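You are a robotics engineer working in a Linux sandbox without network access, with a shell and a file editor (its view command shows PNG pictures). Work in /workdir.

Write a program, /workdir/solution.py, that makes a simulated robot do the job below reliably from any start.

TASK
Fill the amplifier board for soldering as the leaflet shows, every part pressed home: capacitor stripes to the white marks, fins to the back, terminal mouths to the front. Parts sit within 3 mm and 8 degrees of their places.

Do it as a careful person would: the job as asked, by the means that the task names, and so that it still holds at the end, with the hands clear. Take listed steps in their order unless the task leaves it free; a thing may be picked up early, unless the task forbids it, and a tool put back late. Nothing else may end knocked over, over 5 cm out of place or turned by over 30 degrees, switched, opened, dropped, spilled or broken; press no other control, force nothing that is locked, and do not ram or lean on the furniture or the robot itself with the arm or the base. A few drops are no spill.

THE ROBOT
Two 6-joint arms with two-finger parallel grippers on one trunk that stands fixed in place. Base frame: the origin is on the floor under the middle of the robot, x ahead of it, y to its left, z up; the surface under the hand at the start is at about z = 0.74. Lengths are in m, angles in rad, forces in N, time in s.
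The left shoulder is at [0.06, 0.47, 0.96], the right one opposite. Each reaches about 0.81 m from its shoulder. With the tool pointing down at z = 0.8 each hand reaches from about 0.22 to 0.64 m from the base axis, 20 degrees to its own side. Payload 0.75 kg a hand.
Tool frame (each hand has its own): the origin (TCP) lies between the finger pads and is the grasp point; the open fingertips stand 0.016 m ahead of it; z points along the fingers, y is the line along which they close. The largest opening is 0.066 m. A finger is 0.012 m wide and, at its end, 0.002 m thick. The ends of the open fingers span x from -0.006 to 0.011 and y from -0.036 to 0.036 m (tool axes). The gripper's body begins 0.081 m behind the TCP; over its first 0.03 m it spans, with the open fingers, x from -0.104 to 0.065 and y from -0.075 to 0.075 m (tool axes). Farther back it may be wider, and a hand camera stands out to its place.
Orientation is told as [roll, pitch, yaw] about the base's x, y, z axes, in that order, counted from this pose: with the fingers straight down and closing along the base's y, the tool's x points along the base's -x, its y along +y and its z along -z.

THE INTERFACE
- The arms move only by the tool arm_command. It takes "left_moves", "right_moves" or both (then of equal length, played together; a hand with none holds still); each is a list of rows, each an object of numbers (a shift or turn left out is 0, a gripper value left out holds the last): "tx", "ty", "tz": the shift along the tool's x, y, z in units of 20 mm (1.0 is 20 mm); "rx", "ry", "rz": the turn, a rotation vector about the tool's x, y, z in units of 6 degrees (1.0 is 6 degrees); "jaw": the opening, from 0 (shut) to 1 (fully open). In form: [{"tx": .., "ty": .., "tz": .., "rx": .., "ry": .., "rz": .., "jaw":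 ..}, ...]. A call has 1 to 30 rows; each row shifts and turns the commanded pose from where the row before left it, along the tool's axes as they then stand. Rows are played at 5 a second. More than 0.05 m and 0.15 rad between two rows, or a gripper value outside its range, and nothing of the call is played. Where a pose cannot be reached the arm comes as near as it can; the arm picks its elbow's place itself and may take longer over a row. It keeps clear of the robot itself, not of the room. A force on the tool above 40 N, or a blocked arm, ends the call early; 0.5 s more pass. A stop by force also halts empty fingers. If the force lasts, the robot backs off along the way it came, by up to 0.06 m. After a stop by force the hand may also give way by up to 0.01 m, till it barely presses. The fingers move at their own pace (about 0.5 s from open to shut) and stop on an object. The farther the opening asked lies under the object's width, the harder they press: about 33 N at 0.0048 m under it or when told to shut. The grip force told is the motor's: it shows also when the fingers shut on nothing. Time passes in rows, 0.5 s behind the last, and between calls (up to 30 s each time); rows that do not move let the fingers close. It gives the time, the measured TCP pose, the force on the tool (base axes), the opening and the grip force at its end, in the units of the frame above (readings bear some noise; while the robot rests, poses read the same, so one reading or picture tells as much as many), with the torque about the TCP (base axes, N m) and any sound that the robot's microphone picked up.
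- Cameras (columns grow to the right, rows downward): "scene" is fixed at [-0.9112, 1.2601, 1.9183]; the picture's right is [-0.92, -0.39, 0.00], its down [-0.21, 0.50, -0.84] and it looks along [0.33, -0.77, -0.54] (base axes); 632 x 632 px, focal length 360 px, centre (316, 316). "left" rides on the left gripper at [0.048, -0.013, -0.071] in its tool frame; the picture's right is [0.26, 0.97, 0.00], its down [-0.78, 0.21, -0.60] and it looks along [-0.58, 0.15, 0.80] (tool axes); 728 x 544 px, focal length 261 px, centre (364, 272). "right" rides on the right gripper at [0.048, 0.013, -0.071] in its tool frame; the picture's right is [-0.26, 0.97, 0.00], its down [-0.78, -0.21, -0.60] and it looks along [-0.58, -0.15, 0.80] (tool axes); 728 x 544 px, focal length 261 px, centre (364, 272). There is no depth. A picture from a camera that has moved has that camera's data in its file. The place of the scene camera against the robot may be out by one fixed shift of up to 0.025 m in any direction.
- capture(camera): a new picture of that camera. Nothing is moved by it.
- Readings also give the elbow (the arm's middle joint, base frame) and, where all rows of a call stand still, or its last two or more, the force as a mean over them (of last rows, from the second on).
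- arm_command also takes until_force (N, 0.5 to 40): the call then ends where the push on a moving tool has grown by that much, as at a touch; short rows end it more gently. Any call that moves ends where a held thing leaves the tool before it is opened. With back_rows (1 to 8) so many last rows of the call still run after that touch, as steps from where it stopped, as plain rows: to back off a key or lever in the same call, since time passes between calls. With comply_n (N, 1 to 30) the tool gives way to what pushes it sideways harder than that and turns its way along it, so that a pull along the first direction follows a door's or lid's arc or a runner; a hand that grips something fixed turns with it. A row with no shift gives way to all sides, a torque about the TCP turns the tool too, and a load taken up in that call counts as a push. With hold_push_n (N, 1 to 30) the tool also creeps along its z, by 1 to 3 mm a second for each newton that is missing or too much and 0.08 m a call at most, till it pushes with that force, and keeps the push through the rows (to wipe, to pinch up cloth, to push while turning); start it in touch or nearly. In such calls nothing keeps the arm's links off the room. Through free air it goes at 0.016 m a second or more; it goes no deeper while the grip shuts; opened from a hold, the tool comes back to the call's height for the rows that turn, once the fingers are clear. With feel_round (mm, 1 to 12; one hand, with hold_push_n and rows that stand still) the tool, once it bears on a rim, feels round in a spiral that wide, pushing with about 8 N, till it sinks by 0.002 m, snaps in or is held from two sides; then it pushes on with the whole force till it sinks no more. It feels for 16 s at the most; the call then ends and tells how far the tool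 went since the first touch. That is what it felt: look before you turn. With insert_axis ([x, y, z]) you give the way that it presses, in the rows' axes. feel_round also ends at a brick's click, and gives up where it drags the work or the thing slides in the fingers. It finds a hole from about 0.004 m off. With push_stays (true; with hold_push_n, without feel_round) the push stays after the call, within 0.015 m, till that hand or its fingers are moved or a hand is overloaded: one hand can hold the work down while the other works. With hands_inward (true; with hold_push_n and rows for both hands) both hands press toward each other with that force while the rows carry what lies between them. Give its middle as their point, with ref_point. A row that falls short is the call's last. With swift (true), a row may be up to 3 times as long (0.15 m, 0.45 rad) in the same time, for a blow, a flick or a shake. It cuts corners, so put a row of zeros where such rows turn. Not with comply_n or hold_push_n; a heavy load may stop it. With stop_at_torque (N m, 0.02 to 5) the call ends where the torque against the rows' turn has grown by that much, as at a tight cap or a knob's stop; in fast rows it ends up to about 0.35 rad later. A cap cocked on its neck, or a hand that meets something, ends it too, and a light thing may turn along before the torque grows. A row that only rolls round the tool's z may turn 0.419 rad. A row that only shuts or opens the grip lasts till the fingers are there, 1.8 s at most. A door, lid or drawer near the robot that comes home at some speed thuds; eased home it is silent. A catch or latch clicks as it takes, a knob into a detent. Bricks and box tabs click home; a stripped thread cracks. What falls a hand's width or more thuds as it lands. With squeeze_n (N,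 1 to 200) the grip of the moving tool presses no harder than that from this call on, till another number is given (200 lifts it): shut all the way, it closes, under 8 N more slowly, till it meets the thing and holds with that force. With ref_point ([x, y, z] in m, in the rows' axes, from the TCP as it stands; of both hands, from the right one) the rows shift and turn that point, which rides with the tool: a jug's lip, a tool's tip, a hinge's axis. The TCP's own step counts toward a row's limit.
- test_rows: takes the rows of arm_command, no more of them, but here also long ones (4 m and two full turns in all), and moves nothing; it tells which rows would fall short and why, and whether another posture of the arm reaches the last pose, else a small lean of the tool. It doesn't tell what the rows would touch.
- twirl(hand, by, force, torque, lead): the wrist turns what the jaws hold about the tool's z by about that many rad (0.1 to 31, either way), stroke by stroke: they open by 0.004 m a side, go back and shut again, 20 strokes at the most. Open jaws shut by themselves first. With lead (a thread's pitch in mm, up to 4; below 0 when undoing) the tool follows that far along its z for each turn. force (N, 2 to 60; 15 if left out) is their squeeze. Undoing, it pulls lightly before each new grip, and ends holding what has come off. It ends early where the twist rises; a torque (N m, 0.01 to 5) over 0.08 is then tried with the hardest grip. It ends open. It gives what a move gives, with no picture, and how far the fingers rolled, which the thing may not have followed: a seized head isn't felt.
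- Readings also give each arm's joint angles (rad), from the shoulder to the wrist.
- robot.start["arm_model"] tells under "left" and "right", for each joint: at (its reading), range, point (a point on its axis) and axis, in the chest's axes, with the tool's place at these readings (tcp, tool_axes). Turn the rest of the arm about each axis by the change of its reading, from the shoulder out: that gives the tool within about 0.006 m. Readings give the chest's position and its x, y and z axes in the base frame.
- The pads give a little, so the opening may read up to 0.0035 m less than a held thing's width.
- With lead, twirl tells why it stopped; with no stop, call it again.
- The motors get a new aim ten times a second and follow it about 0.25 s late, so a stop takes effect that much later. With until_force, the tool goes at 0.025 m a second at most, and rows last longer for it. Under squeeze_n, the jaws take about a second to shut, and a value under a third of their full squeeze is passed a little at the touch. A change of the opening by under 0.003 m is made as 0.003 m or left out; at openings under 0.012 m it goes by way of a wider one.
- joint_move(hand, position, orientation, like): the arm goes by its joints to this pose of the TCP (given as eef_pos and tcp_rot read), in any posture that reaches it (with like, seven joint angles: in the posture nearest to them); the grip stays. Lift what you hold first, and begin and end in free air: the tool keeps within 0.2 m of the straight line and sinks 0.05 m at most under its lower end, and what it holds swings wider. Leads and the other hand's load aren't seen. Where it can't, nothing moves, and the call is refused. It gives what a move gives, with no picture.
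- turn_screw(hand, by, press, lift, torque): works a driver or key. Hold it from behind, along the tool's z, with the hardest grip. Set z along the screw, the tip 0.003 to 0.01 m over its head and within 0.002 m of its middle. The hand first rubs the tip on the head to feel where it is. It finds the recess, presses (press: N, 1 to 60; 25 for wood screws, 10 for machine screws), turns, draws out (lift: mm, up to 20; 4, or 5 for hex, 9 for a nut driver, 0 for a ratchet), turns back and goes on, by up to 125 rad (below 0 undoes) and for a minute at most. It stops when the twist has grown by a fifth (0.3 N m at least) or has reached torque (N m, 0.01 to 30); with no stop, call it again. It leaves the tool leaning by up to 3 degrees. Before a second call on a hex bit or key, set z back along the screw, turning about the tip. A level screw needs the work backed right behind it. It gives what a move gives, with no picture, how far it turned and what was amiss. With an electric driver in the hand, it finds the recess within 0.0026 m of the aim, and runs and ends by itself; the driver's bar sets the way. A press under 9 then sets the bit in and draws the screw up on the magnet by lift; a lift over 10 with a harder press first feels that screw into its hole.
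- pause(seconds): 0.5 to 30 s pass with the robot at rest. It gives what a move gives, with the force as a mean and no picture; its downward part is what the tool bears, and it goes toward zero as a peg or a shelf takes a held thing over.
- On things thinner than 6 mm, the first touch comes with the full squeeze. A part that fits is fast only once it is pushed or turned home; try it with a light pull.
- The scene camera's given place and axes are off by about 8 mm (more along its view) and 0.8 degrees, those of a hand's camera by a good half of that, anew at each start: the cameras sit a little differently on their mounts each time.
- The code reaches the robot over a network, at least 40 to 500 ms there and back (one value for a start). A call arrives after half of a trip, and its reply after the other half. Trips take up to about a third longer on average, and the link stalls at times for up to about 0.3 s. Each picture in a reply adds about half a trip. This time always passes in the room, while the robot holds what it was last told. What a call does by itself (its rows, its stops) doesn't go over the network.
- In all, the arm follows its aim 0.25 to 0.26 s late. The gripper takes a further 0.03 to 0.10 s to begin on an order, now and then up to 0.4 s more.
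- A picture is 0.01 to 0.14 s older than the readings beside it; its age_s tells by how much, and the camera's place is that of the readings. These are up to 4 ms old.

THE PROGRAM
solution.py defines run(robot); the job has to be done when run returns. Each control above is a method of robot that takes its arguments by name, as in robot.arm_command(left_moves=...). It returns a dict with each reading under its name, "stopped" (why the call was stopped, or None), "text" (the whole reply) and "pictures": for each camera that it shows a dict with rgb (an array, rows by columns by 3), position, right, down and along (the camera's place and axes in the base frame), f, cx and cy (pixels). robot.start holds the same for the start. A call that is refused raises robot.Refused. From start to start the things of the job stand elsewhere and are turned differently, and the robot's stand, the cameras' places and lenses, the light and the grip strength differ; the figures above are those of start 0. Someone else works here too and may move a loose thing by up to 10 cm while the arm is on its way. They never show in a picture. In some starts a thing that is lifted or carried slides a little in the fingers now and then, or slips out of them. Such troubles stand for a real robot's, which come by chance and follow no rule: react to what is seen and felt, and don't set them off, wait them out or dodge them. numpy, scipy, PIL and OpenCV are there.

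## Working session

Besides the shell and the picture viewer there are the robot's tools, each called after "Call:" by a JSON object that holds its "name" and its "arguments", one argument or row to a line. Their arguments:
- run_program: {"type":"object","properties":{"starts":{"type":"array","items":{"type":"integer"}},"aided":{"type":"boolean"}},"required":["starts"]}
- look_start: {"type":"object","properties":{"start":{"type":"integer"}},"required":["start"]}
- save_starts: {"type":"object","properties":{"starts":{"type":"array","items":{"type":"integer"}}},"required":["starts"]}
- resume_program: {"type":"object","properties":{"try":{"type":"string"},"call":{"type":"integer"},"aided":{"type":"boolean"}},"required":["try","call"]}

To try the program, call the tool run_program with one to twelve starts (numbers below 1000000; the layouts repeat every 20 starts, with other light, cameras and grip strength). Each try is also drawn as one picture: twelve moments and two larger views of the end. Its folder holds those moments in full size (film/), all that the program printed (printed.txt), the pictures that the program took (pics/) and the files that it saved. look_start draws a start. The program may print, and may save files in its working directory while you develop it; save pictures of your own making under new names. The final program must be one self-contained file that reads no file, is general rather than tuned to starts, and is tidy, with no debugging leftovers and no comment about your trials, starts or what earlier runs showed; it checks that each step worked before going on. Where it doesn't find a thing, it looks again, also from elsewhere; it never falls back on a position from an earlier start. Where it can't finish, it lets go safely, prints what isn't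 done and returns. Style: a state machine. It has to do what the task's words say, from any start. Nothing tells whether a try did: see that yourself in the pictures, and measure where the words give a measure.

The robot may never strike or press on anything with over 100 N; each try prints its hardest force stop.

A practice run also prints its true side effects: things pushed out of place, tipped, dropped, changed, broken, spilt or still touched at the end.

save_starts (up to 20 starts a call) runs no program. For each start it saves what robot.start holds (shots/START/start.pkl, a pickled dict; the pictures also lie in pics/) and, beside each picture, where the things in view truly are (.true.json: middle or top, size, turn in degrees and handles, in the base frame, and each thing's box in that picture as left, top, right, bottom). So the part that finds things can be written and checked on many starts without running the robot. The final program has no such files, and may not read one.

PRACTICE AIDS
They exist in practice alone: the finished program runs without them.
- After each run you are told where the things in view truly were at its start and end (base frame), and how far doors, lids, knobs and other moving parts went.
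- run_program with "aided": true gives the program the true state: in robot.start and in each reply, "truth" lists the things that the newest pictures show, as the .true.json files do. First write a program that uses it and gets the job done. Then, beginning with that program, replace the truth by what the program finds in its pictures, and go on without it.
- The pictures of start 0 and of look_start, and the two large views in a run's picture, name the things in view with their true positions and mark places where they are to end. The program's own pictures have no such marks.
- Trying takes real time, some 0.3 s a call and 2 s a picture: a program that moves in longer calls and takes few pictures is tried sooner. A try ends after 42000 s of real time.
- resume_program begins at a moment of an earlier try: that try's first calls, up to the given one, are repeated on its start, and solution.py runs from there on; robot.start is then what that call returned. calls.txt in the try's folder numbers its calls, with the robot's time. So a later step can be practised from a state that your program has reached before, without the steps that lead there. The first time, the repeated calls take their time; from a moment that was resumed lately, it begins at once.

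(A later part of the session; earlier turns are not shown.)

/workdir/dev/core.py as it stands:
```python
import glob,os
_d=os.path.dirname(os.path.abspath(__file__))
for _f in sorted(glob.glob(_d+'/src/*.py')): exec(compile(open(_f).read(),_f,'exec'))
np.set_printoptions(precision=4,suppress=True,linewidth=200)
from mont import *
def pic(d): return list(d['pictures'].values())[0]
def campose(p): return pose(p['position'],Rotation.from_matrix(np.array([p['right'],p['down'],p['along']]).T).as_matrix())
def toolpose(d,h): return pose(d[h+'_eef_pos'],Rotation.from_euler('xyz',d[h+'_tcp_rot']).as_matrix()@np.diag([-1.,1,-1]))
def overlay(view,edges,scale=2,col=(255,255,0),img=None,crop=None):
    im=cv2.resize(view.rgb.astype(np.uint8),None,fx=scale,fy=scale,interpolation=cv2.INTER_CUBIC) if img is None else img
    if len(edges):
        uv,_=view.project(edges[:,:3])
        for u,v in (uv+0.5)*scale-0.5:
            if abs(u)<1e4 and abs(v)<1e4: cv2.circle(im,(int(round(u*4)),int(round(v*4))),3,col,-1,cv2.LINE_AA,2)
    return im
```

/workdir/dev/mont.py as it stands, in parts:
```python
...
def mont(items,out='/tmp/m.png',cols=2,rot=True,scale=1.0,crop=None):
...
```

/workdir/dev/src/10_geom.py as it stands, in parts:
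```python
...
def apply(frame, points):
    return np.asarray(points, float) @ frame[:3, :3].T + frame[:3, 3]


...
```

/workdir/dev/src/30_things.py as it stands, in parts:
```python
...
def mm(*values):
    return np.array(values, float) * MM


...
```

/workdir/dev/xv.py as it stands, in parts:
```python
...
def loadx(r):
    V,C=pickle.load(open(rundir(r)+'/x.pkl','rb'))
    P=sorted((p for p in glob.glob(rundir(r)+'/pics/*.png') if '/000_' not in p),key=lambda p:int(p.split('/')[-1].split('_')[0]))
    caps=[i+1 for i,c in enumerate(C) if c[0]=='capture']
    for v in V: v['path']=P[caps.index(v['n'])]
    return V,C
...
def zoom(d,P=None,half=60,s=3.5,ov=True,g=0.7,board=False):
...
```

Call:
{"name": "run_program", "arguments": {
  "starts": [2,3,6,8],
  "aided": true
}}

```text
start 2: the program ran to its end; ended at 1294 s after 965 calls; force stops 0; side effects: none; picture: runs/021_start2/film.png
truly, at the start (base frame, m): big capacitor middle [0.64, 0.21, 0.782], turned -90.0 degrees; big capacitor middle [0.64, 0.35, 0.782], turned 90.0 degrees; medium capacitor middle [0.565, 0.21, 0.777], turned -90.0 degrees; medium capacitor middle [0.64, -0.35, 0.777], turned -90.0 degrees; slim capacitor middle [0.49, 0.28, 0.773], turned 90.0 degrees; cement resistor middle [0.49, 0.21, 0.774], turned -90.0 degrees; cement resistor middle [0.565, 0.28, 0.774], turned -90.0 degrees; copper coil middle [0.565, 0.35, 0.772], turned -90.0 degrees; copper coil middle [0.565, -0.21, 0.772], turned -90.0 degrees; finned transistor middle [0.645, 0.28, 0.777], turned -90.0 degrees; finned transistor middle [0.645, -0.21, 0.777], turned -90.0 degrees; speaker relay middle [0.64, -0.28, 0.774], turned 90.0 degrees; bridge rectifier middle [0.49, 0.35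, 0.772], turned -90.0 degrees; terminal block middle [0.49, -0.21, 0.771], turned -90.0 degrees; terminal block middle [0.565, -0.28, 0.771], turned 90.0 degrees; cartridge fuse middle [0.459, -0.045, 0.764], turned -90.0 degrees
truly, at the end (base frame, m): big capacitor middle [0.615, 0.114, 0.81], turned -90.0 degrees; big capacitor middle [0.615, 0.067, 0.81], turned -90.0 degrees; medium capacitor middle [0.615, 0.024, 0.805], turned -90.0 degrees; medium capacitor middle [0.529, 0.018, 0.805], turned -90.0 degrees; slim capacitor middle [0.572, 0.063, 0.801], turned -90.0 degrees; cement resistor middle [0.572, 0.029, 0.802], turned -90.0 degrees; cement resistor middle [0.572, -0.002, 0.802], turned -90.0 degrees; cement resistor middle [0.572, -0.034, 0.802], turned -90.0 degrees; cement resistor middle [0.572, -0.065, 0.802], turned -90.0 degrees; copper coil middle [0.572, -0.108, 0.8], turned -90.0 degrees; finned transistor middle [0.605, 0.332, 0.76], turned 177.0 degrees; finned transistor middle [0.619, -0.02, 0.805], turned -90.0 degrees; speaker relay middle [0.615, -0.112, 0.802], turned -90.0 degrees; bridge rectifier middle [0.572, 0.11, 0.799], turned -90.0 degrees
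grasp: the fingers don't get down to the transistor
grasp: the fingers don't hold the transistor as planned
grasp: the fingers don't hold the transistor as planned
grasp: the fingers don't hold the transistor as planned
grasp: the arm was stopped
approach: the transistor isn't where it was
Not pressed home: transistor.
calls 965 time 2419

start 3: the program ran to its end; ended at 368 s after 277 calls; force stops 0; side effects: ab fuse1 is still touched; picture: runs/021_start3/film.png
truly, at the start (base frame, m): big capacitor middle [0.64, 0.21, 0.782], turned -90.0 degrees; big capacitor middle [0.64, 0.35, 0.782], turned 90.0 degrees; medium capacitor middle [0.565, 0.21, 0.777], turned -90.0 degrees; medium capacitor middle [0.64, -0.35, 0.777], turned -90.0 degrees; slim capacitor middle [0.49, 0.28, 0.773], turned 90.0 degrees; cement resistor middle [0.49, 0.21, 0.774], turned -90.0 degrees; cement resistor middle [0.565, 0.28, 0.774], turned -90.0 degrees; cement resistor middle [0.49, -0.28, 0.774], turned -90.0 degrees; copper coil middle [0.565, 0.35, 0.772], turned -90.0 degrees; copper coil middle [0.565, -0.21, 0.772], turned -90.0 degrees; finned transistor middle [0.645, 0.28, 0.777], turned -90.0 degrees; finned transistor middle [0.645, -0.21, 0.777], turned -90.0 degrees; speaker relay middle [0.64, -0.28, 0.774], turned 90.0 degrees; bridge rectifier middle [0.49, 0.35, 0.772], turned -90.0 degrees; terminal block middle [0.49, -0.21, 0.771], turned -90.0 degrees; terminal block middle [0.565, -0.28, 0.771], turned 90.0 degrees
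truly, at the end (base frame, m): big capacitor middle [0.64, 0.21, 0.782], turned -90.0 degrees; big capacitor middle [0.64, 0.35, 0.782], turned 90.0 degrees; medium capacitor middle [0.64, -0.35, 0.777], turned -90.0 degrees; slim capacitor middle [0.49, -0.35, 0.773], turned -90.0 degrees; cement resistor middle [0.49, -0.28, 0.774], turned -90.0 degrees; cement resistor middle [0.565, -0.35, 0.774], turned -90.0 degrees; finned transistor middle [0.646, 0.28, 0.777], turned -90.0 degrees; finned transistor middle [0.645, -0.21, 0.777], turned -90.0 degrees; speaker relay middle [0.64, -0.28, 0.774], turned 90.0 degrees; terminal block middle [0.49, -0.21, 0.771], turned -90.0 degrees; cartridge fuse middle [0.533, 0.125, 0.801], turned -92.0 degrees; cartridge fuse middle [0.37, 0.421, 0.988], turned 0.0 degrees
press_home: the fuse doesn't go in
press_home: the fuse doesn't go in
press_home: the fuse doesn't go in
Not pressed home: fuse, terminal block, terminal block, relay, rectifier, coil, coil, resistor, resistor, resistor, resistor, slim capacitor, slim capacitor, medium capacitor, medium capacitor, transistor, transistor, big capacitor, big capacitor.
calls 277 time 1069

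start 6: the program ran to its end; ended at 367 s after 242 calls; force stops 1, the hardest at 41 N; side effects: ab fuse1 is still touched; picture: runs/021_start6/film.png
truly, at the start (base frame, m): big capacitor middle [0.64, 0.21, 0.782], turned -90.0 degrees; big capacitor middle [0.64, 0.35, 0.782], turned 90.0 degrees; medium capacitor middle [0.565, 0.21, 0.777], turned -90.0 degrees; medium capacitor middle [0.64, -0.35, 0.777], turned -90.0 degrees; slim capacitor middle [0.49, 0.28, 0.773], turned 90.0 degrees; cement resistor middle [0.49, 0.21, 0.774], turned -90.0 degrees; cement resistor middle [0.565, 0.28, 0.774], turned -90.0 degrees; cement resistor middle [0.49, -0.28, 0.774], turned -90.0 degrees; copper coil middle [0.565, 0.35, 0.772], turned -90.0 degrees; copper coil middle [0.565, -0.21, 0.772], turned -90.0 degrees; finned transistor middle [0.645, 0.28, 0.777], turned -90.0 degrees; finned transistor middle [0.645, -0.21, 0.777], turned -90.0 degrees; speaker relay middle [0.64, -0.28, 0.774], turned 90.0 degrees; bridge rectifier middle [0.49, 0.35, 0.772], turned -90.0 degrees; terminal block middle [0.49, -0.21, 0.771], turned -90.0 degrees; terminal block middle [0.565, -0.28, 0.771], turned 90.0 degrees
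truly, at the end (base frame, m): big capacitor middle [0.64, 0.21, 0.782], turned -90.0 degrees; big capacitor middle [0.64, 0.35, 0.782], turned 90.0 degrees; medium capacitor middle [0.64, -0.35, 0.777], turned -90.0 degrees; slim capacitor middle [0.49, -0.35, 0.773], turned -90.0 degrees; cement resistor middle [0.565, -0.35, 0.774], turned -90.0 degrees; copper coil middle [0.565, -0.21, 0.772], turned -90.0 degrees; speaker relay middle [0.64, -0.28, 0.774], turned 90.0 degrees; terminal block middle [0.49, -0.21, 0.771], turned -90.0 degrees; terminal block middle [0.565, -0.28, 0.771], turned 90.0 degrees; cartridge fuse middle [0.531, 0.123, 0.801], turned -91.0 degrees; cartridge fuse middle [0.374, 0.423, 0.991], turned 0.0 degrees
press_home: the fuse can't be brought over its seat
press_home: the fuse doesn't go in
press_home: the arm was stopped
carry: a pose is out of reach
Not pressed home: fuse, terminal block, terminal block, relay, rectifier, coil, coil, resistor, resistor, resistor, resistor, slim capacitor, slim capacitor, medium capacitor, medium capacitor, transistor, transistor, big capacitor, big capacitor.
calls 242 time 924

start 8: the program ran to its end; ended at 281 s after 240 calls; force stops 1, the hardest at 44 N; side effects: ab fuse0 is still touched; picture: runs/021_start8/film.png
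truly, at the start (base frame, m): big capacitor middle [0.64, 0.21, 0.782], turned -90.0 degrees; big capacitor middle [0.64, 0.35, 0.782], turned 90.0 degrees; medium capacitor middle [0.565, 0.21, 0.777], turned -90.0 degrees; medium capacitor middle [0.64, -0.35, 0.777], turned -90.0 degrees; slim capacitor middle [0.49, 0.28, 0.773], turned 90.0 degrees; cement resistor middle [0.49, 0.21, 0.774], turned -90.0 degrees; cement resistor middle [0.565, 0.28, 0.774], turned -90.0 degrees; copper coil middle [0.565, 0.35, 0.772], turned -90.0 degrees; copper coil middle [0.565, -0.21, 0.772], turned -90.0 degrees; finned transistor middle [0.645, 0.28, 0.777], turned -90.0 degrees; finned transistor middle [0.645, -0.21, 0.777], turned -90.0 degrees; speaker relay middle [0.64, -0.28, 0.774], turned 90.0 degrees; bridge rectifier middle [0.49, 0.35, 0.772], turned -90.0 degrees; terminal block middle [0.49, -0.21, 0.771], turned -90.0 degrees; terminal block middle [0.565, -0.28, 0.771], turned 90.0 degrees; cartridge fuse middle [0.459, 0.045, 0.764], turned -90.0 degrees
truly, at the end (base frame, m): big capacitor middle [0.64, 0.21, 0.782], turned -90.0 degrees; big capacitor middle [0.64, 0.35, 0.782], turned 90.0 degrees; medium capacitor middle [0.565, 0.21, 0.777], turned -90.0 degrees; medium capacitor middle [0.64, -0.35, 0.777], turned -90.0 degrees; slim capacitor middle [0.49, -0.35, 0.773], turned -90.0 degrees; cement resistor middle [0.565, -0.35, 0.774], turned -90.0 degrees; copper coil middle [0.565, 0.35, 0.772], turned -90.0 degrees; copper coil middle [0.565, -0.21, 0.772], turned -90.0 degrees; finned transistor middle [0.645, 0.28, 0.777], turned -90.0 degrees; finned transistor middle [0.645, -0.21, 0.777], turned -90.0 degrees; speaker relay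 middle [0.64, -0.28, 0.774], turned 90.0 degrees; terminal block middle [0.49, -0.21, 0.771], turned -90.0 degrees; terminal block middle [0.565, -0.28, 0.771], turned 90.0 degrees; cartridge fuse middle [0.369, 0.426, 1.003], turned 1.0 degrees; cartridge fuse middle [0.459, -0.045, 0.764], turned -90.0 degrees
press_home: the fuse doesn't go in
press_home: the fuse doesn't go in
press_home: the fuse doesn't go in
Not pressed home: fuse, fuse, terminal block, terminal block, relay, rectifier, coil, coil, resistor, resistor, resistor, resistor, slim capacitor, slim capacitor, medium capacitor, medium capacitor, transistor, transistor, big capacitor, big capacitor.
calls 240 time 826
```

```bash
cd /workdir && sed -E 's/ +/ /g; s/\[ /[/g; s/ \]/]/g' runs/021_start2/log.txt | awk '/^ F /{sub(/ rot \[[^]]*\]/,""); print; next} /^ (appro|carry|grasp|press|set_d|relea)/{sub(/v[0-9]+ [0-9.\/]+ /,""); if ($1=="carry"||$1=="appro") next; sub(/\(\[[^]]*\],/,"("); print; next} {print}' | cut -c1-130 | awk '/^ F /{gsub(/^ F /,""); gsub(/ pad /,""); gsub(/ ft \[[^ ]* [^ ]* /," "); printf "%s |", $0; f=1; next} {if(f)print ""; f=0; print}' | head -230
```

```text
stock 20 59 139 big 75,210 big 75,350f medi0,210 tran76,-210 tran76,280 rela76,-280f medi75,-350 slim-75,280f slim-75,-350 resi0,2
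fuse [-43. 113.] [-105.6 45.5] left hd -90 ln -0 h 5 -> board call 59 t 140
 grasp mv 0.3 fit 0.62 [-0.2 -0. -1.] [0. 0. -0.2] gap 8.7 ( -90.0, 12, 0.808)
 press mv 0.2 fit 0.70 [-0. -0. 0.] [-0. -0.1 0.1] gap 8.7 ( 90.0, 11, 0.813)
 land [0.3 -0. 4.2] [0.1 -0.1 0.] calls 6
[0. 0. -5.][-0.3 -0.1 2.7] 9.]  |[0. 0. -10.][-0.3 0. 1.4] 16.]  |[0. 0. -14.][0. 0.1 -3.2] 16.] snap |
 relea mv 0.2 fit 0.75 [-0.1 -0.5 -0.1] [-0.3 -0. 0.1] gap 17.7 ( 90.0, 12, 0.795)
fuse [-43. 62.] [-105.7 -45.1] left hd -90 ln 21 h 5 -> board call 90 t 221
 grasp mv 0.3 fit 0.68 [0.7 0.2 -0.5] [-0.1 0.1 -0.3] gap 8.7 ( -89.0, 11, 0.801)
 press mv 0.2 fit 0.71 [0.1 -0. -0.2] [-0.1 0.2 -0.2] gap 8.7 ( -90.0, 11, 0.813)
 land [0.3 -0.1 3.9] [-0.1 -0.3 -0.1] calls 8
[0. 0. -5.][0.4 0.4 2.] 12.]  |[0. 0. -10.][0.3 0.4 -0.6] 13.] snap |
 relea mv 0.3 fit 0.75 [0. -0.2 -0.1] [0.4 -0. -0.4] gap 17.7 ( -90.0, 12, 0.795)
terminal block [-43. -82.] [-74.9 -209.9] right hd -90 ln -9 h 9 -> board call 122 t 296
terminal block [-43. -82.] [-74.9 -210.4] right hd -90 ln -9 h 9 -> board call 125 t 307
terminal block [-43. -82.] [-74.9 -209.5] right hd 90 ln 9 h 13 -> board call 127 t 316
terminal block [-43. -82.] [-74.9 -209.7] right hd -90 ln -9 h 9 -> board call 129 t 321
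 grasp mv 0.7 fit 0.46/0.48 [0.7 0.2 -1.5] [-0.2 -1.2 -0.5] gap 11.8 ( -90.0, 0, 0.797)
 press mv 0.2 fit 0.52 [-0.2 -0.1 0.4] [0. 0. 0.3] gap 11.8 ( 90.0, 1, 0.804)
 land [0.1 -0.5 6.4] [-0.3 0.2 -0.2] calls 6
[0. 0. -5.][0. 0. 4.7] 10.]  |[0. 0. -10.][-0.6 0.5 2.5] 17.]  |[0. 0. -14.][-0.5 0.3 -0.7] 18.] snap |
 relea mv 0.4 fit 0.46/0.46 [-0.4 0.5 -0.] [1.6 -2.7 179.2] gap 20.8 ( 90.0, 1, 0.785)
terminal block [-43. -117.] [0.2 -280.] right hd -90 ln -0 h 9 -> board call 156 t 396
terminal block [-43. -117.] [0.4 -280.1] right hd 90 ln -0 h 9 -> board call 159 t 406
 grasp mv 0.2 fit 0.49/0.50 [-0.3 0.1 0.2] [-1.1 -1.7 -0.6] gap 11.8 ( 90.0, 0, 0.8)
 press mv 0.3 fit 0.50/0.52 [0.3 0.1 -0.7] [0.6 0. 0.7] gap 11.8 ( 91.0, 1, 0.804)
 land [0.8 0.7 8.8] [0.3 -0.4 -0.1] calls 6
[-0.1 -0. -5.][0.1 -0.2 8.4] 6.]  |[-0.1 -0. -10.][-0.1 -0.2 7.7] 14.]  |[-0.1 -0. -14.][-0.7 0. 2.6] 14.] snap |
 relea mv 0.8 fit 0.50/0.50 [-0.6 0.5 0.2] [0. 1.4 0.3] gap 20.8 ( 90.0, 1, 0.785)
relay [43. -112.] [75.7 -279.9] right hd 180 ln 6 h 13 -> [-75. -230.] call 187 t 478
 grasp mv 0.5 fit 0.79 [0.1 0.3 -1.7] [1. 0.7 0.8] gap 27.9 ( 90.0, 0, 0.797)
 set_d mv 0.4 fit 0.53 [-0.7 0.1 1.] [-0.9 -4.9 -0.5] gap 27.9 ( 91.0, 2, 0.778)
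 land [0.2 0.1 4.9] [0. -0.1 -0.4] calls 15
[0. 0. -3.][-0.1 -0. 1.9] 5.] snap |[0. 0. -5.][0. -0. 0.8] 13.] snap |
 relea mv 0.4 fit 0.63/0.52 [0.3 -0.7 0.] [0. -0.4 0.1] gap 36.9 ( 90.0, 0, 0.758)
relay [43. -112.] [-74.7 -230.7] right hd 180 ln -24 h 13 -> board call 222 t 547
 grasp mv 0.4 fit 0.85 [0.4 0. -1.8] [-0.1 -0.6 -0.1] gap 27.9 ( 89.0, 1, 0.801)
 press mv 0.2 fit 0.75 [-0.1 -0.2 0.3] [0.7 0.3 0.3] gap 27.9 ( -91.0, 1, 0.801)
 land [-0.3 0.9 7.6] [-0.2 -0.3 0.1] calls 4
[0. 0. -5.][0.3 -0.6 5.3] 6.]  |[0. 0. -10.][0.1 -1. 4.5] 12.]  |[0. 0. -14.][0.2 -1.2 3.5] 17.]  |[0. 0. -18.][0.5 -0.6 0.1] 19.] snap |
 relea mv 0.3 fit 0.53/0.45 [-0.5 0.5 0.3] [0.1 -0.2 -0.6] gap 36.9 ( -90.0, 2, 0.785)
rectifier [0. 110.] [-75. 349.9] left hd 90 ln -18 h 9 -> board call 248 t 616
 grasp mv 0.2 fit 0.72 [-1.1 -0.2 0.7] [1.7 -1.1 0.8] gap 4.7 ( -90.0, 0, 0.807)
 press mv 0.4 fit 0.87 [-0.1 0. 0.1] [-0.1 -0.1 0.] gap 4.7 ( -89.0, 1, 0.804)
 land [0.4 -1.2 5.5] [-0.3 -0.2 0.2] calls 11
[0.4 0. -5.][0.2 -0.1 1.8] 9.]  |[0.4 0. -10.][0.5 -0.3 -1.8] 15.] snap |
 relea mv 0.4 fit 0.78/0.60 [0. 0.2 -0.1] [0.2 -0.3 0.3] gap 13.9 ( -90.0, 1, 0.785)
coil [0. -108.] [0.1 -209.9] right hd 40 ln 12 h 13 -> board call 283 t 723
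 grasp mv 0.5 fit 0.79 [-0.3 -0.1 2.] [-0.6 0.7 0.1] gap 16.4 ( -90.0, 1, 0.796)
 press mv 0.3 fit 0.63 [0. 0. 0.1] [0. 0.3 -0.] gap 16.4 ( -90.0, 2, 0.806)
 land [1.1 0.4 7.7] [0.2 -0.2 0.] calls 3
[-0.4 -0. -5.][0.4 -0.1 2.2] 8.]  |[-0.4 -0. -10.][-0.4 -0.3 -1.9] 13.]  |[-0.4 -0. -14.][-1.3 -0.1 -4.3] 15.]  |[0.2 -0. -18.][-1.8 0.4 -8.6] 19.] snap |
 relea mv 0.6 fit 0.44 [-0.5 -1.2 -0.] [-0.6 0.3 0.] gap 25.4 ( -90.0, 2, 0.785)
coil [-43. -47.] [0.1 350.] left hd -50 ln 33 h 13 -> board call 307 t 807
 grasp mv 0.4 fit 0.87 [-0.6 0.1 0.4] [0.1 0.9 -0.1] gap 16.4 ( -90.0, 1, 0.803)
 press mv 0.3 fit 0.82 [-0. -0. 0.1] [0.2 -0.4 -0.2] gap 16.4 ( -91.0, 1, 0.805)
 land [0.4 -0.1 6.9] [0.2 0.1 0.1] calls 6
[0. 0. -5.][0.5 -0.1 5.4] 8.]  |[0. 0. -10.][0.3 0.3 3.5] 14.]  |[0. 0. -14.][-0. 0.2 2.1] 18.]  |[0. 0. -18.][-1.9 0.6 -6.3] 18.] snap |
 relea mv 0.3 fit 0.72 [0.2 0.1 -0.1] [0.3 -0.8 -0.] gap 25.1 ( -90.0, 1, 0.785)
resistor [0. -3.] [0.2 280.1] left hd -36 ln 30 h 13 -> board call 342 t 895
 grasp mv 0.3 fit 0.69 [0.2 0.3 0.9] [0.1 -0.3 0.5] gap 15.8 ( -89.0, 0, 0.806)
 press mv 0.2 fit 0.65 [0. 0. -0.1] [0. -0. 0.1] gap 15.8 ( -89.0, 1, 0.804)
 land [0.7 -0.3 7.1] [-0.1 -0. -0.1] calls 20
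[-0.1 0. -5.][1. -0.3 5.2] 9.]  |[-0.5 0. -10.][0.9 -0.2 4.6] 16.]  |[-0.8 -0. -14.][-1.1 0.4 -2.] 16.] snap |
 relea mv 0.2 fit 0.67 [-0.9 0.8 0.1] [0. 0.3 -0.5] gap 24.8 ( -90.0, 1, 0.785)
resistor [0. 28.] [-74.9 209.9] left hd -36 ln 24 h 13 -> board call 383 t 1010
 grasp mv 0.2 fit 0.79 [-0.1 0.2 0.6] [0.3 -0. 0.3] gap 15.8 ( -89.0, 1, 0.814)
 press mv 0.3 fit 0.78 [-0. 0.1 0.3] [0.1 0.4 0.4] gap 15.8 ( -90.0, 1, 0.805)
 land [0.2 0.4 5.9] [-0.2 0. -0.1] calls 27
[0. 0. -5.][0.1 0.7 4.9] 8.]  |[0. 0. -10.][0.3 0.7 2.2] 14.]  |[0. 0. -14.][-0.7 0.7 -1.4] 20.] snap |
 relea mv 0.4 fit 0.80 [0.3 0.4 0.2] [-2.2 -1.4 -0.2] gap 24.8 ( -90.0, 2, 0.785)
resistor [0. -34.] [-74.7 -280.1] right hd -0 ln 33 h 13 -> board call 436 t 1144
 grasp mv 0.4 fit 0.62 [-0.8 0. -0.5] [0.8 -2.6 0.7] gap 12.7 ( -90.0, 0, 0.804)
 press mv 0.3 fit 0.61 [0. -0.1 -0.1] [-0.9 -0. -0.3] gap 12.7 ( -90.0, 3, 0.803)
 land [0.1 -0.4 5.6] [-0.4 -0. -0.1] calls 6
[0. 0. -5.][-0.1 0.3 4.] 8.]  |[0. 0. -10.][-0.1 0.4 -0.1] 13.] snap |
 relea mv 0.5 fit 0.67 [0.3 -0.4 0.3] [-0.6 -0.8 -0.3] gap 21.7 ( -90.0, 1, 0.785)
resistor [0. -65.] [0.2 -349.9] right hd -0 ln 24 h 17 -> board call 469 t 1219
 grasp mv 0.3 fit 0.65 [0.5 0. 0.7] [-1.1 1.1 0.4] gap 12.7 ( -90.0, 0, 0.804)
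 press mv 0.6 fit 0.65 [0.2 0.2 -0.1] [-1.2 1.9 0.3] gap 12.7 ( -92.0, 1, 0.805)
 land [0.7 -0.6 6.5] [-0.7 -0. -0.] calls 12
[-0.2 -0. -5.][0.6 0.6 4.6] 9.]  |[-0.3 0. -10.][0.6 0.1 -0.5] 14.] snap |
 relea mv 0.2 fit 0.60 [0.3 -0.2 0.2] [-1.1 -0.6 -0.1] gap 21.7 ( -90.0, 2, 0.785)
slim capacitor [0. 62.] [-75.1 280.] left hd 130 ln -18 h 9 -> board call 507 t 1305
 grasp mv 0.5 fit 0.73 [0.1 0. -0.1] [-0. -0.1 -0.2] gap 11.5 ( 90.0, 1, 0.81)
 press mv 0.3 fit 0.69 [0. -0.1 0.1] [0.2 0.1 0.] gap 11.5 ( -90.0, 0, 0.801)
 land [-0.7 0.9 7.1] [0.2 0.3 -0.] calls 5
[-0.4 0. -5.][0.7 -0.1 5.2] 9.]  |[-0.5 0. -10.][0.4 -0.1 4.7] 15.]  |[-0.5 0. -14.][0.5 -0.4 -1.] 17.] snap |
 relea mv 0.2 fit 0.68/0.59 [-0. 0.6 0.1] [-1.1 -0.6 0.] gap 20.5 ( -90.0, 1, 0.785)
slim capacitor [-43. -15.] [-74.8 -349.8] right hd 60 ln 21 h 13 -> board call 540 t 1391
 grasp mv 0.5 fit 0.68 [0.4 -0. 0.2] [-0.2 0.3 -0.1] gap 11.5 ( -90.0, 0, 0.806)
 press mv 0.1 fit 0.55 [-0.2 0.1 0.1] [-0.3 -0.4 -0.] gap 11.5 ( -90.0, 1, 0.806)
 land [1. 0.4 7.5] [0. -0.4 -0.1] calls 6
[-0.2 -0. -5.][1.4 -0. 4.4] 9.]  |[-0.8 0. -10.][0.9 0.3 0.] 11.]  |[-1. 0. -14.][0.3 0.2 -1.2] 17.] snap |
 relea mv 2.3 fit 0.59/0.47 [0.2 0.2 0.1] [-0.4 -1. -0.1] gap 20.5 ( -90.0, 2, 0.785)
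medium capacitor [43. 23.] [0. 210.1] left hd -50 ln 36 h 17 -> board call 572 t 1478
 grasp mv 0.1 fit 0.82 [0.4 -0.2 -1.2] [0.2 -1.2 0.2] gap 16.4 ( -90.0, 0, 0.808)
 press mv 0.5 fit 0.78 [0.1 -0.1 -0.2] [0.3 0. 0.4] gap 16.4 ( -89.0, 2, 0.802)
 land [0.8 -0.4 7.7] [-0.1 -0.4 -0.1] calls 17
[-0.1 0. -5.][1.4 -0.2 6.1] 9.]  |[-0.7 0. -10.][1. -0.4 5.8] 14.]  |[-1.1 0. -14.][-2.5 -0.2 -0.1] 16.] snap |
 relea mv 0.5 fit 0.66/0.57 [0. 0.5 -0.] [-0. -1.1 -0.9] gap 25.4 ( -90.0, 1, 0.785)
medium capacitor [-43. 18.] [75.3 -349.6] right hd 60 ln 27 h 13 -> board call 612 t 1595
 grasp mv 0.3 fit 0.73 [0.7 -0. 0.6] [-0.1 0.8 0.2] gap 16.4 ( -90.0, 0, 0.797)
 press mv 0.4 fit 0.69 [0. 0. -0.3] [0.1 -0.5 -0.2] gap 16.4 ( -90.0, 2, 0.807)
 land [0.7 0.4 7.3] [0.2 -0.1 -0.1] calls 6
[-0.1 -0. -5.][0. -0. 4.] 5.]  |[-0.1 -0. -10.][0.2 0.2 1.9] 14.]  |[-0.1 -0. -14.][-0. 0.2 -1.6] 17.] snap |
 relea mv 0.6 fit 0.55/0.42 [-0.8 -1.6 0.3] [-1.2 -0. -0.2] gap 25.4 ( -90.0, 1, 0.785)
transistor [41. -20.] [75.5 280.] left hd -41 ln 45 h 29 -> board call 645 t 1677
 TROUBLE GRASP the fingers don't get down to the transistor call 661
transistor [41. -20.] [75.5 279.7] left hd -41 ln 45 h 29 -> board call 663 t 1705
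 TROUBLE GRASP the fingers don't hold the transistor as planned call 668
transistor [41. -20.] [75.1 280.3] left hd -41 ln 45 h 29 -> board call 670 t 1721
 TROUBLE GRASP the fingers don't hold the transistor as planned call 679
transistor [41. -20.] [74.7 278.2] left hd -0 ln 9 h 9 -> [0. 355.] call 681 t 1743
 grasp mv 0.9 fit 0.51 [-1. 0.3 1.1] [-0.5 -0.2 0.4] gap 22.9 ( -86.0, 0, 0.802)
 set_d mv 0.1 fit 0.61 [-0.2 0.1 0.2] [-0.6 -0. -0.7] gap 22.9 ( -91.0, 1, 0.774)
 land [-0. -0.9 4.9] [-0.3 -0.1 0.] calls 4
[0. 0. -3.][0.1 -1. 2.4] 2.] snap |[0. 0. -5.][-0.2 -0.9 -0.6] 6.] snap |
 relea mv 0.4 fit 0.59/0.43 [-0.2 -1.8 0.2] [-0.1 0.9 -1.2] gap 31.9 ( -91.0, 0, 0.758)
transistor [41. -20.] [-0.2 353.2] left hd -41 ln 45 h 29 -> board call 708 t 1797
 TROUBLE GRASP the fingers don't hold the transistor as planned call 718
transistor [41. -20.] [-0.3 353.4] left hd -41 ln 45 h 29 -> board call 720 t 1816
 ! 733 ['stopped in row 4 (left hand): the held thing left the tool; the commanded pose is now the measured one']
 TROUBLE GRASP the arm was stopped call 733
transistor [41. -20.] [75.6 -210.] right hd 41 ln 39 h 13 -> board call 735 t 1843
 grasp mv 0.4 fit 0.44/0.44 [-0.4 0.1 0.3] [-1.7 3.2 1.4] gap 24.2 ( -90.0, 1, 0.798)
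 press mv 0.4 fit 0.47/0.48 [-0.1 -0.1 0.1] [0.3 -0.4 0.] gap 24.2 ( -89.0, 3, 0.807)
 land [-0.7 -0.2 6.1] [0. 0.3 0.] calls 12
[0.1 -0. -5.][-0.1 -0.1 4.3] 9.]  |[0.1 -0. -10.][-0. 0.3 2.] 13.]  |[0.1 -0. -14.][-0.5 -0. -1.3] 20.] snap |
 relea mv 0.7 fit 0.47/0.20 [0.4 0.1 0.] [1.2 -1.7 -0.9] gap 33.2 ( -90.0, 2, 0.785)
stock 19 807 1990 big 75,210 big 75,350f
stock 20 836 2062 big 75,210 big 75,350f tran74,-231f
transistor [41. -64.] [73.7 -230.8] right hd -0 ln -9 h 9 -> [0. -280.] call 836 t 2065
transistor [41. -64.] [76.9 -227.8] right hd -0 ln 36 h 13 -> board call 839 t 2084
 TROUBLE APPROACH the transistor isn't where it was call 842
stock 20 873 2161 big 75,210 big 75,350f tran-2,-228f
big capacitor [43. 66.] [75.2 349.8] left hd -30 ln -0 h 9 -> [0. 205.] call 873 t 2181
 grasp mv 0.2 fit 0.77 [-0.2 0.2 0.2] [0.1 0.3 -0.1] gap 28.2 ( 90.0, 0, 0.81)
 set_d mv 0.3 fit 0.75 [0. -0. -0.] [0. 0. -0.] gap 28.2 ( -90.0, 0, 0.779)
 land [0.1 0.1 5.2] [-0. -0.2 0.1] calls 5
[0. 0. -3.][-0.5 0.3 0.4] 2.] snap |
 relea mv 0.3 fit 0.74/0.67 [0.3 0.7 -0.3] [0.1 0.1 0.] gap 37.2 ( -90.0, 0, 0.758)
big capacitor [43. 66.] [0.3 205.7] left hd -40 ln 27 h 13 -> board call 899 t 2259
 grasp mv 0.4 fit 0.71 [-0.5 -0.1 0.6] [1.4 0.7 1.1] gap 28.5 ( -90.0, 2, 0.805)
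 press mv 0.4 fit 0.71 [-0.1 0. 0.1] [-0.1 -0.3 -0.2] gap 28.5 ( -87.0, 1, 0.812)
 land [1. -0.1 6.8] [-0. -0.1 0.1] calls 7
[-0.2 0. -5.][1.2 -0. 4.2] 10.]  |[-0.7 -0. -10.][0.5 -0. 2.] 13.]  |[-0.7 -0. -14.][-0.2 0.5 -1.5] 17.] snap |
 relea mv 0.2 fit 0.67/0.59 [-0.1 0.6 0.1] [-0. -1.3 -1.2] gap 37.5 ( -90.0, 1, 0.785)
big capacitor [43. 113.] [75.3 210.1] left hd -30 ln 21 h 13 -> board call 933 t 2342
 grasp mv 0.3 fit 0.67 [-0. 0.1 0.1] [0.4 0.2 0.5] gap 28.2 ( -89.0, 1, 0.814)
 press mv 0.2 fit 0.65 [0. -0. -0.] [-0. 0. -0.] gap 28.2 ( -87.0, 0, 0.805)
 land [0.9 0.2 6.5] [-0.1 -0.3 0.] calls 9
[-0. 0. -5.][0.7 0.5 5.3] 12.]  |[-0.2 -0. -10.][0.6 0. 4.5] 14.]  |[-0.3 -0. -14.][0.2 0.2 1.4] 16.]  |[-0.3 -0. -18.][0.3 0.3 -0.7] 21.] snap |
 relea mv 0.5 fit 0.69/0.63 [-0.2 0.6 0.2] [0.1 -0.4 -1.4] gap 37.2 ( -90.0, 1, 0.785)
```

```bash
cd /workdir && cat > dev/lg.sh <<'E'
#!/bin/bash
# compact log
sed -E 's/ +/ /g; s/\[ /[/g; s/ \]/]/g' /workdir/runs/$1*/log.txt | awk '/^ F /{sub(/ rot \[[^]]*\]/,""); print; next} /^ (appro|carry|grasp|press|set_d|relea)/{ if (($1=="carry"||$1=="appro") && "'$2'"=="") next; sub(/ [0-9.\/]+ mv/," mv"); print; next} {print}' | cut -c1-170 | awk '/^ F /{gsub(/^ F /,""); gsub(/ pad /,""); gsub(/ ft \[[^ ]* [^ ]* /," "); gsub(/\.\] *$/,""); sub(/ -?0\. -/," "); printf "%s |", $0; f=1; next} {if(f)print ""; f=0; print}'
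E
chmod +x dev/lg.sh; dev/lg.sh 021_start3 | head -34; echo; dev/lg.sh 021_start6 | head -24; echo; dev/lg.sh 021_start8 | head -22
```

```text
 v0 0.88/0.88/0.70 mv 3.5 [1.3 -3.2 -0.3]
 v6 0.90/0.91/0.75 mv 3.6 [-2. -2.8 -0.9]
stock 20 59 153 big 75,350f big 75,210 medi0,210 tran75,-210 rela76,-280f medi75,-350 slim-75,-350 tran76,280 term0,-280f term-75,-210 coil0,-210 slim-75,280f resi0,280 r
fuse [-43. 113.] [-105.7 45.4] left hd -90 ln 6 h 5 -> board call 59 t 153
 grasp v27 mv 0.3 fit 0.52 [0.5 -0. 0.2] [-0. 0.3 -0.3] gap 8.6 ([0.46, 0.048], -90.0, 12, 0.805)
 press v29 mv 0.5 fit 0.62 [0.1 -0.1 -0.2] [-0. 0.2 -0.1] gap 8.6 ([0.532, 0.111], -90.0, 12, 0.813)
 land [0.4 -0.3 3.8] [-0.1 -0.3 0.1] calls 10
[0. 5.][0.2 0.5 1.5] 9 |[0. 10.][0.1 0.3 -1.4] 15.] snap |
 relea v30 mv 1.2 fit 0.77 [-0.1 0.1 -0.1] [0.2 -0. -0.1] gap 17.6 ([0.531, 0.113], -90.0, 13, 0.795)
fuse [-43. 62.] [-105.7 -45.1] left hd -90 ln 24 h 5 -> board call 91 t 252
 grasp v32 mv 0.5 fit 0.61 [-0.1 0.1 -0.2] [-0.2 0.4 -0.4] gap 8.6 ([0.462, -0.044], -90.0, 11, 0.8)
 press v34 mv 0.2 fit 0.60 [0. -0.1 -0.] [-0. 0. 0.1] gap 8.6 ([0.531, 0.061], -90.0, 11, 0.813)
 land [-0.1 0.4 4.6] [-0.1 -0.1 -0.1] calls 2
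[0. 5.][0.4 -0.1 3.4] 11 |[0. 10.][0.2 -0.1 3.3] 16 |[0. 14.][-0.3 -0.1 3.4] 22 |[0. 18.][-0.6 -0.1 3.5] 28 |[0. 22.][-0.8 0.1 3.5] 32 |
 press v35 mv 0.8 fit 0.55 [0. -0.1 -0.1] [0. -0. 0.1] gap 8.6 ([0.529, 0.064], -90.0, 11, 0.809)
 land [-0. -0.2 4.] [-0.4 0. -0.1] calls 6
[0. 5.][0.4 0.3 3.4] 15 |[0. 10.][0.2 0.2 3.3] 18 |[0. 14.][-0.1 0.3 3.3] 24 |[0. 18.][-0.3 0.5 3.4] 29 |[0. 22.][-0.6 0.6 3.4] 35 |
 press v36 mv 0.5 fit 0.61 [-0. 0.1 0.] [0. 0. -0.1] gap 8.6 ([0.533, 0.063], -90.0, 11, 0.814)
 land [-0. -0.1 3.9] [0.1 0.1 -0.] calls 4
[0. 5.][0.3 0.1 3.4] 11 |[0. 10.][0. 0.1 3.3] 17 |[0. 14.][-0.3 0.1 3.3] 22 |[0. 18.][-0.8 0.2 3.4] 26 |[0.2 22.][-1.2 0.3 3.4] 35 |
 press v37 mv 0.9 fit 0.57 [0.1 -0. -0.1] [-0. 0.1 -0.1] gap 8.6 ([0.531, 0.066], -90.0, 11, 0.81)
 land [-0.3 0.5 4.3] [-0.3 0.2 0.] calls 3
[0. 5.][-0.1 -0.1 3.6] 11 |[0. 10.][-0.4 -0.1 3.6] 16 |[0. 14.][-0.7 -0. 3.7] 20 |[0.1 18.][-1. 0.1 3.7] 24 |
 TROUBLE PRESS_HOME the fuse doesn't go in call 150
 press v39 mv 1.5 fit 0.57 [0. -0.1 -0.1] [0. -0.1 0.2] gap 8.6 ([0.533, 0.067], -91.0, 10, 0.808)
 land [0. -0.5 4.3] [-0.1 0. -0.] calls 4
[0. 5.][0.4 0. 3.9] 12 |[0. 10.][0.3 -0.1 3.7] 17 |[0. 14.][-0.1 -0.1 3.5] 22 |[0. 18.][-0.5 0. 3.5] 26 |[0. 22.][-0.9 0.1 3.4] 31 |
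 press v40 mv 2.3 fit 0.57 [-0.1 -0. -0.1] [0. -0.6 0.] gap 8.6 ([0.53, 0.069], -91.0, 10, 0.809)
 land [0.1 -0. 4.1] [-0.1 0.2 -0.1] calls 26
[0. 5.][0.3 0.2 3.7] 12 |[0. 10.][0. 0.3 3.6] 17 |[0. 14.][-0.3 0.3 3.5] 22 |[0. 18.][-0.6 0.5 3.5] 30 |[0. 22.][-0.9 0.6 3.4] 32 |
 press v41 mv 0.8 fit 0.59 [-0.1 0.2 -0.] [-0. -0.4 -0.3] gap 8.6 ([0.531, 0.068], -91.0, 11, 0.813)
 land [-0.1 -0.5 4.4] [-0.4 -0.4 0.] calls 4
[0. 5.][0.2 -0. 3.7] 12 |[0. 10.][-0.1 0. 3.6] 16 |[0. 14.][-0.2 -0.3 3.7] 22 |[0. 18.][-0.5 -0.1 3.7] 29 |[0. 22.][-0.9 0.3 3.5] 33 |
 press v42 mv 1.0 fit 0.56 [-0. -0. -0.] [-0. -0.1 0.] gap 8.6 ([0.532, 0.068], -91.0, 11, 0.809)

stock 20 59 160 big 76,210 big 76,350f medi0,210 medi75,-350 tran75,-210 rela76,-280f tran76,280 term0,-280f slim-75,-350 resi-75,210 term-75,-210 slim-75,280f resi-75,-2
fuse [-43. 113.] [-105.6 45.6] left hd -90 ln 6 h 5 -> board call 59 t 160
 grasp v27 mv 0.3 fit 0.60 [0.7 -0. -0.9] [-0.1 0. -0.4] gap 8.5 ([0.456, 0.048], -90.0, 11, 0.796)
 press v29 mv 2.4 fit 0.63 [0.1 -0.1 -0.1] [-0. 0.2 0.] gap 8.5 ([0.531, 0.113], -90.0, 12, 0.811)
 TROUBLE PRESS_HOME the fuse can't be brought over its seat call 103
 press v31 mv 0.4 fit 0.67 [0.1 -0.1 -0.2] [-0. -0. 0.1] gap 8.5 ([0.532, 0.112], -90.0, 13, 0.815)
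 land [1. 0.4 3.7] [-0.2 -0. 0.1] calls 12
[0. 5.][-0.4 1.1 3.3] 10 |[0. 10.][-0.7 0.9 2.4] 15 |[0.2 14.][-0.9 0.7 -1.3] 16.] snap |
 relea v32 mv 0.5 fit 0.66 [0. 0.8 -0.2] [0.2 0. -0.1] gap 17.8 ([0.532, 0.114], -90.0, 11, 0.795)
fuse [-43. 62.] [-105.7 -45.1] left hd -90 ln 24 h 5 -> board call 127 t 407
 grasp v34 mv 2.4 fit 0.62 [-0.7 0. -0.3] [-0.2 -0. -0.5] gap 8.5 ([0.46, -0.045], -90.0, 12, 0.8)
 press v36 mv 0.6 fit 0.60 [0.1 -0.1 -0.1] [-0. 0.2 -0.] gap 8.5 ([0.532, 0.062], -90.0, 13, 0.812)
 land [0.3 0.4 4.6] [-0.1 0.1 0.2] calls 2
[0. 5.][-0.2 0.1 3.3] 11 |[0. 10.][-0.4 0.2 3.] 17 |[0. 14.][-0.7 0.1 3.] 23 |[0.1 18.][-0.8 0.2 3.] 26 |[0.4 22.][-1.1 0.5 3.] 33 |
 press v37 mv 1.1 fit 0.61 [0. -0. -0.1] [0. 0. 0.1] gap 8.5 ([0.531, 0.064], -90.0, 11, 0.806)
 land [0.2 0.1 4.8] [-0.3 -0.1 0.1] calls 1
[0. 5.][0.1 0.4 3.4] 12 |[0. 10.][-0.2 0.4 3.3] 16 |[0. 14.][-0.6 0.5 3.3] 24 |[0.1 18.][-0.9 0.7 3.3] 29 |[0.3 22.][-1.3 0.7 3.3] 33 |
 press v38 mv 1.4 fit 0.62 [0.1 0. 0.] [-0.1 0.3 -0.2] gap 8.5 ([0.532, 0.064], -90.0, 12, 0.81)
 land [0.5 0. 4.1] [-0.2 -0.3 0.4] calls 7
[0. 5.][-0.2 0.8 3.4] 12 |[0. 10.][-0.7 0.6 3.3] 17 |[0.1 14.][-0.9 0.7 3.3] 23 |[0.4 18.][-1.2 0.8 3.2] 27 |
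 press v39 mv 2.5 fit 0.63 [0. -0. -0.1] [0. 0. 0.1] gap 8.5 ([0.529, 0.067], -91.0, 12, 0.811)
 land [0.4 0.2 5.] [-0.2 -0.2 0.4] calls 5
[0. 5.][-0. 0.5 4.] 10 |[0. 10.][0. 0.3 3.5] 16 |[0. 14.][-0.3 0.4 3.4] 22 |[0. 18.][-0.5 0.4 3.3] 25 |[0. 22.][-0.8 0.9 3.2] 33 |
 TROUBLE PRESS_HOME the fuse doesn't go in call 186

 v0 0.89/0.89/0.74 mv 3.5 [-2. 2.8 -0.6]
stock 20 60 143 big 75,210 big 75,350f medi0,210 tran76,280 tran76,-210 medi75,-350 rela76,-280f slim-75,-350 slim-75,280f resi-75,210 resi0,280 rect-75,350 term0,-280f c
fuse [-43. 113.] [-105.6 45.5] left hd -90 ln 6 h 5 -> board call 60 t 143
 grasp v27 mv 0.5 fit 0.61 [-0. -0. -0.1] [-0. 0.3 -0.4] gap 8.7 ([0.456, 0.048], -90.0, 9, 0.795)
 press v29 mv 0.2 fit 0.67 [0.1 -0. -0.] [-0. 0. 0.] gap 8.7 ([0.531, 0.112], -90.0, 10, 0.814)
 land [0. 0.1 4.] [-0.2 -0.4 -0.2] calls 9
[0. 5.][-0.4 0. 2.7] 12 |[0. 10.][-0.5 0.1 1.3] 14 |[0. 14.][-0.6 0.1 0.9] 20 |[0.1 18.][-0.8 0.1 0.9] 26 |[0.3 22.][-1. 0.1 0.8] 30 |[0.6 25.][-1. 0.2 0.8] 33 |[1. 28.][-1.1 0.1 0.6] 39 |
 press v30 mv 4.8 fit 0.59 [-0.3 0. -0.2] [0. -1.9 0.2] gap 8.7 ([0.526, 0.113], -89.0, 10, 0.797)
 land [0.6 -0.4 9.2] [0.1 -0.2 -0.3] calls 5
[0. 5.][0.4 0.6 9.1] 10 |[0. 10.][0.1 0.2 8.7] 14 |[0. 14.][-0.1 -2.9 3.3] 17 |
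 press v31 mv 5.5 fit 0.51 [-0.6 0.2 -1.4] [0.1 1.2 -0.5] gap 8.7 ([0.527, 0.113], -89.0, 34, 0.813)
 land [0.2 -0.3 4.2] [-0.3 -0.3 0.1] calls 3
[0. 5.][0.1 0.1 2.1] 10 |[0. 10.][-0.1 0.1 2.] 16 |[0. 14.][-0.3 -0. 2.] 19 |[0. 18.][-0.6 0.1 2.5] 22 |[0.1 22.][-0.8 0.2 2.4] 31 |[0.3 25.][-1. 0.2 2.4] 34 |[0.7 28.][-1.4 0.1 2.1] 36 |
 press v32 mv 1.6 fit 0.60 [0.2 -0.1 -0.5] [-0.1 -0.1 0.1] gap 8.7 ([0.522, 0.11], -88.0, 34, 0.814)
 land [0.3 0. 5.] [-0.3 -0.4 0.2] calls 3
[0. 5.][-0.1 0.1 2.5] 10 |[0. 10.][-0.3 -0. 2.5] 16 |[0. 14.][-0.5 -0.2 2.5] 18 |[0. 18.][-0.9 -0.3 2.7] 23 |[0.3 22.][-1.1 -0.4 2.7] 29 |
 TROUBLE PRESS_HOME the fuse doesn't go in call 130
 press v34 mv 0.2 fit 0.56 [0.1 -0.1 -0.2] [-0.1 0.2 0.] gap 8.7 ([0.519, 0.113], -88.0, 34, 0.81)
 land [0.3 0.1 4.1] [-0.3 -0.1 0.] calls 5
[0. 5.][-0.2 0.4 3.4] 13 |[0. 10.][-0.4 0.4 3.4] 18 |[0. 14.][-0.5 0.4 3.3] 24 |[0. 18.][-0.8 0.4 3.4] 29 |[0.2 22.][-0.7 0.2 3.5] 28 |
 press v35 mv 0.2 fit 0.59 [0.1 -0. -0.1] [-0. 0.2 0.] gap 8.7 ([0.519, 0.114], -88.0, 34, 0.811)
 land [0.8 0.4 4.2] [0. -0.2 -0.] calls 3
```

```bash
cd /workdir/dev && cat > t6.py <<'E'
from xv import *
V,_=loadx('021_start8'); W,_=loadx('021_start3')
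it=[]
for n,d in (('8/29',V[29]),('8/30',V[30]),('8/31',V[31])): it.append((n,zoom(d,half=75,s=3.5,board=True)))
for n,d in (('3/34',W[34]),('3/30',W[30])): it.append((n,zoom(d,half=75,s=3.5,board=True,P=apply(d['board'],mm(-43,62 if n=='3/34' else 113,10)))))
d=min(W[:12],key=lambda d:np.linalg.norm(d['camera'][:3,3]-apply(d['board'],mm(-110,90,50)))); it.append(('cal',zoom(d,half=75,s=3.5,board=True,P=apply(d['board'],mm(-43,88,10)))))
mont(it,cols=3,rot=False)
E
python3 t6.py
```

```text
(no output)
```

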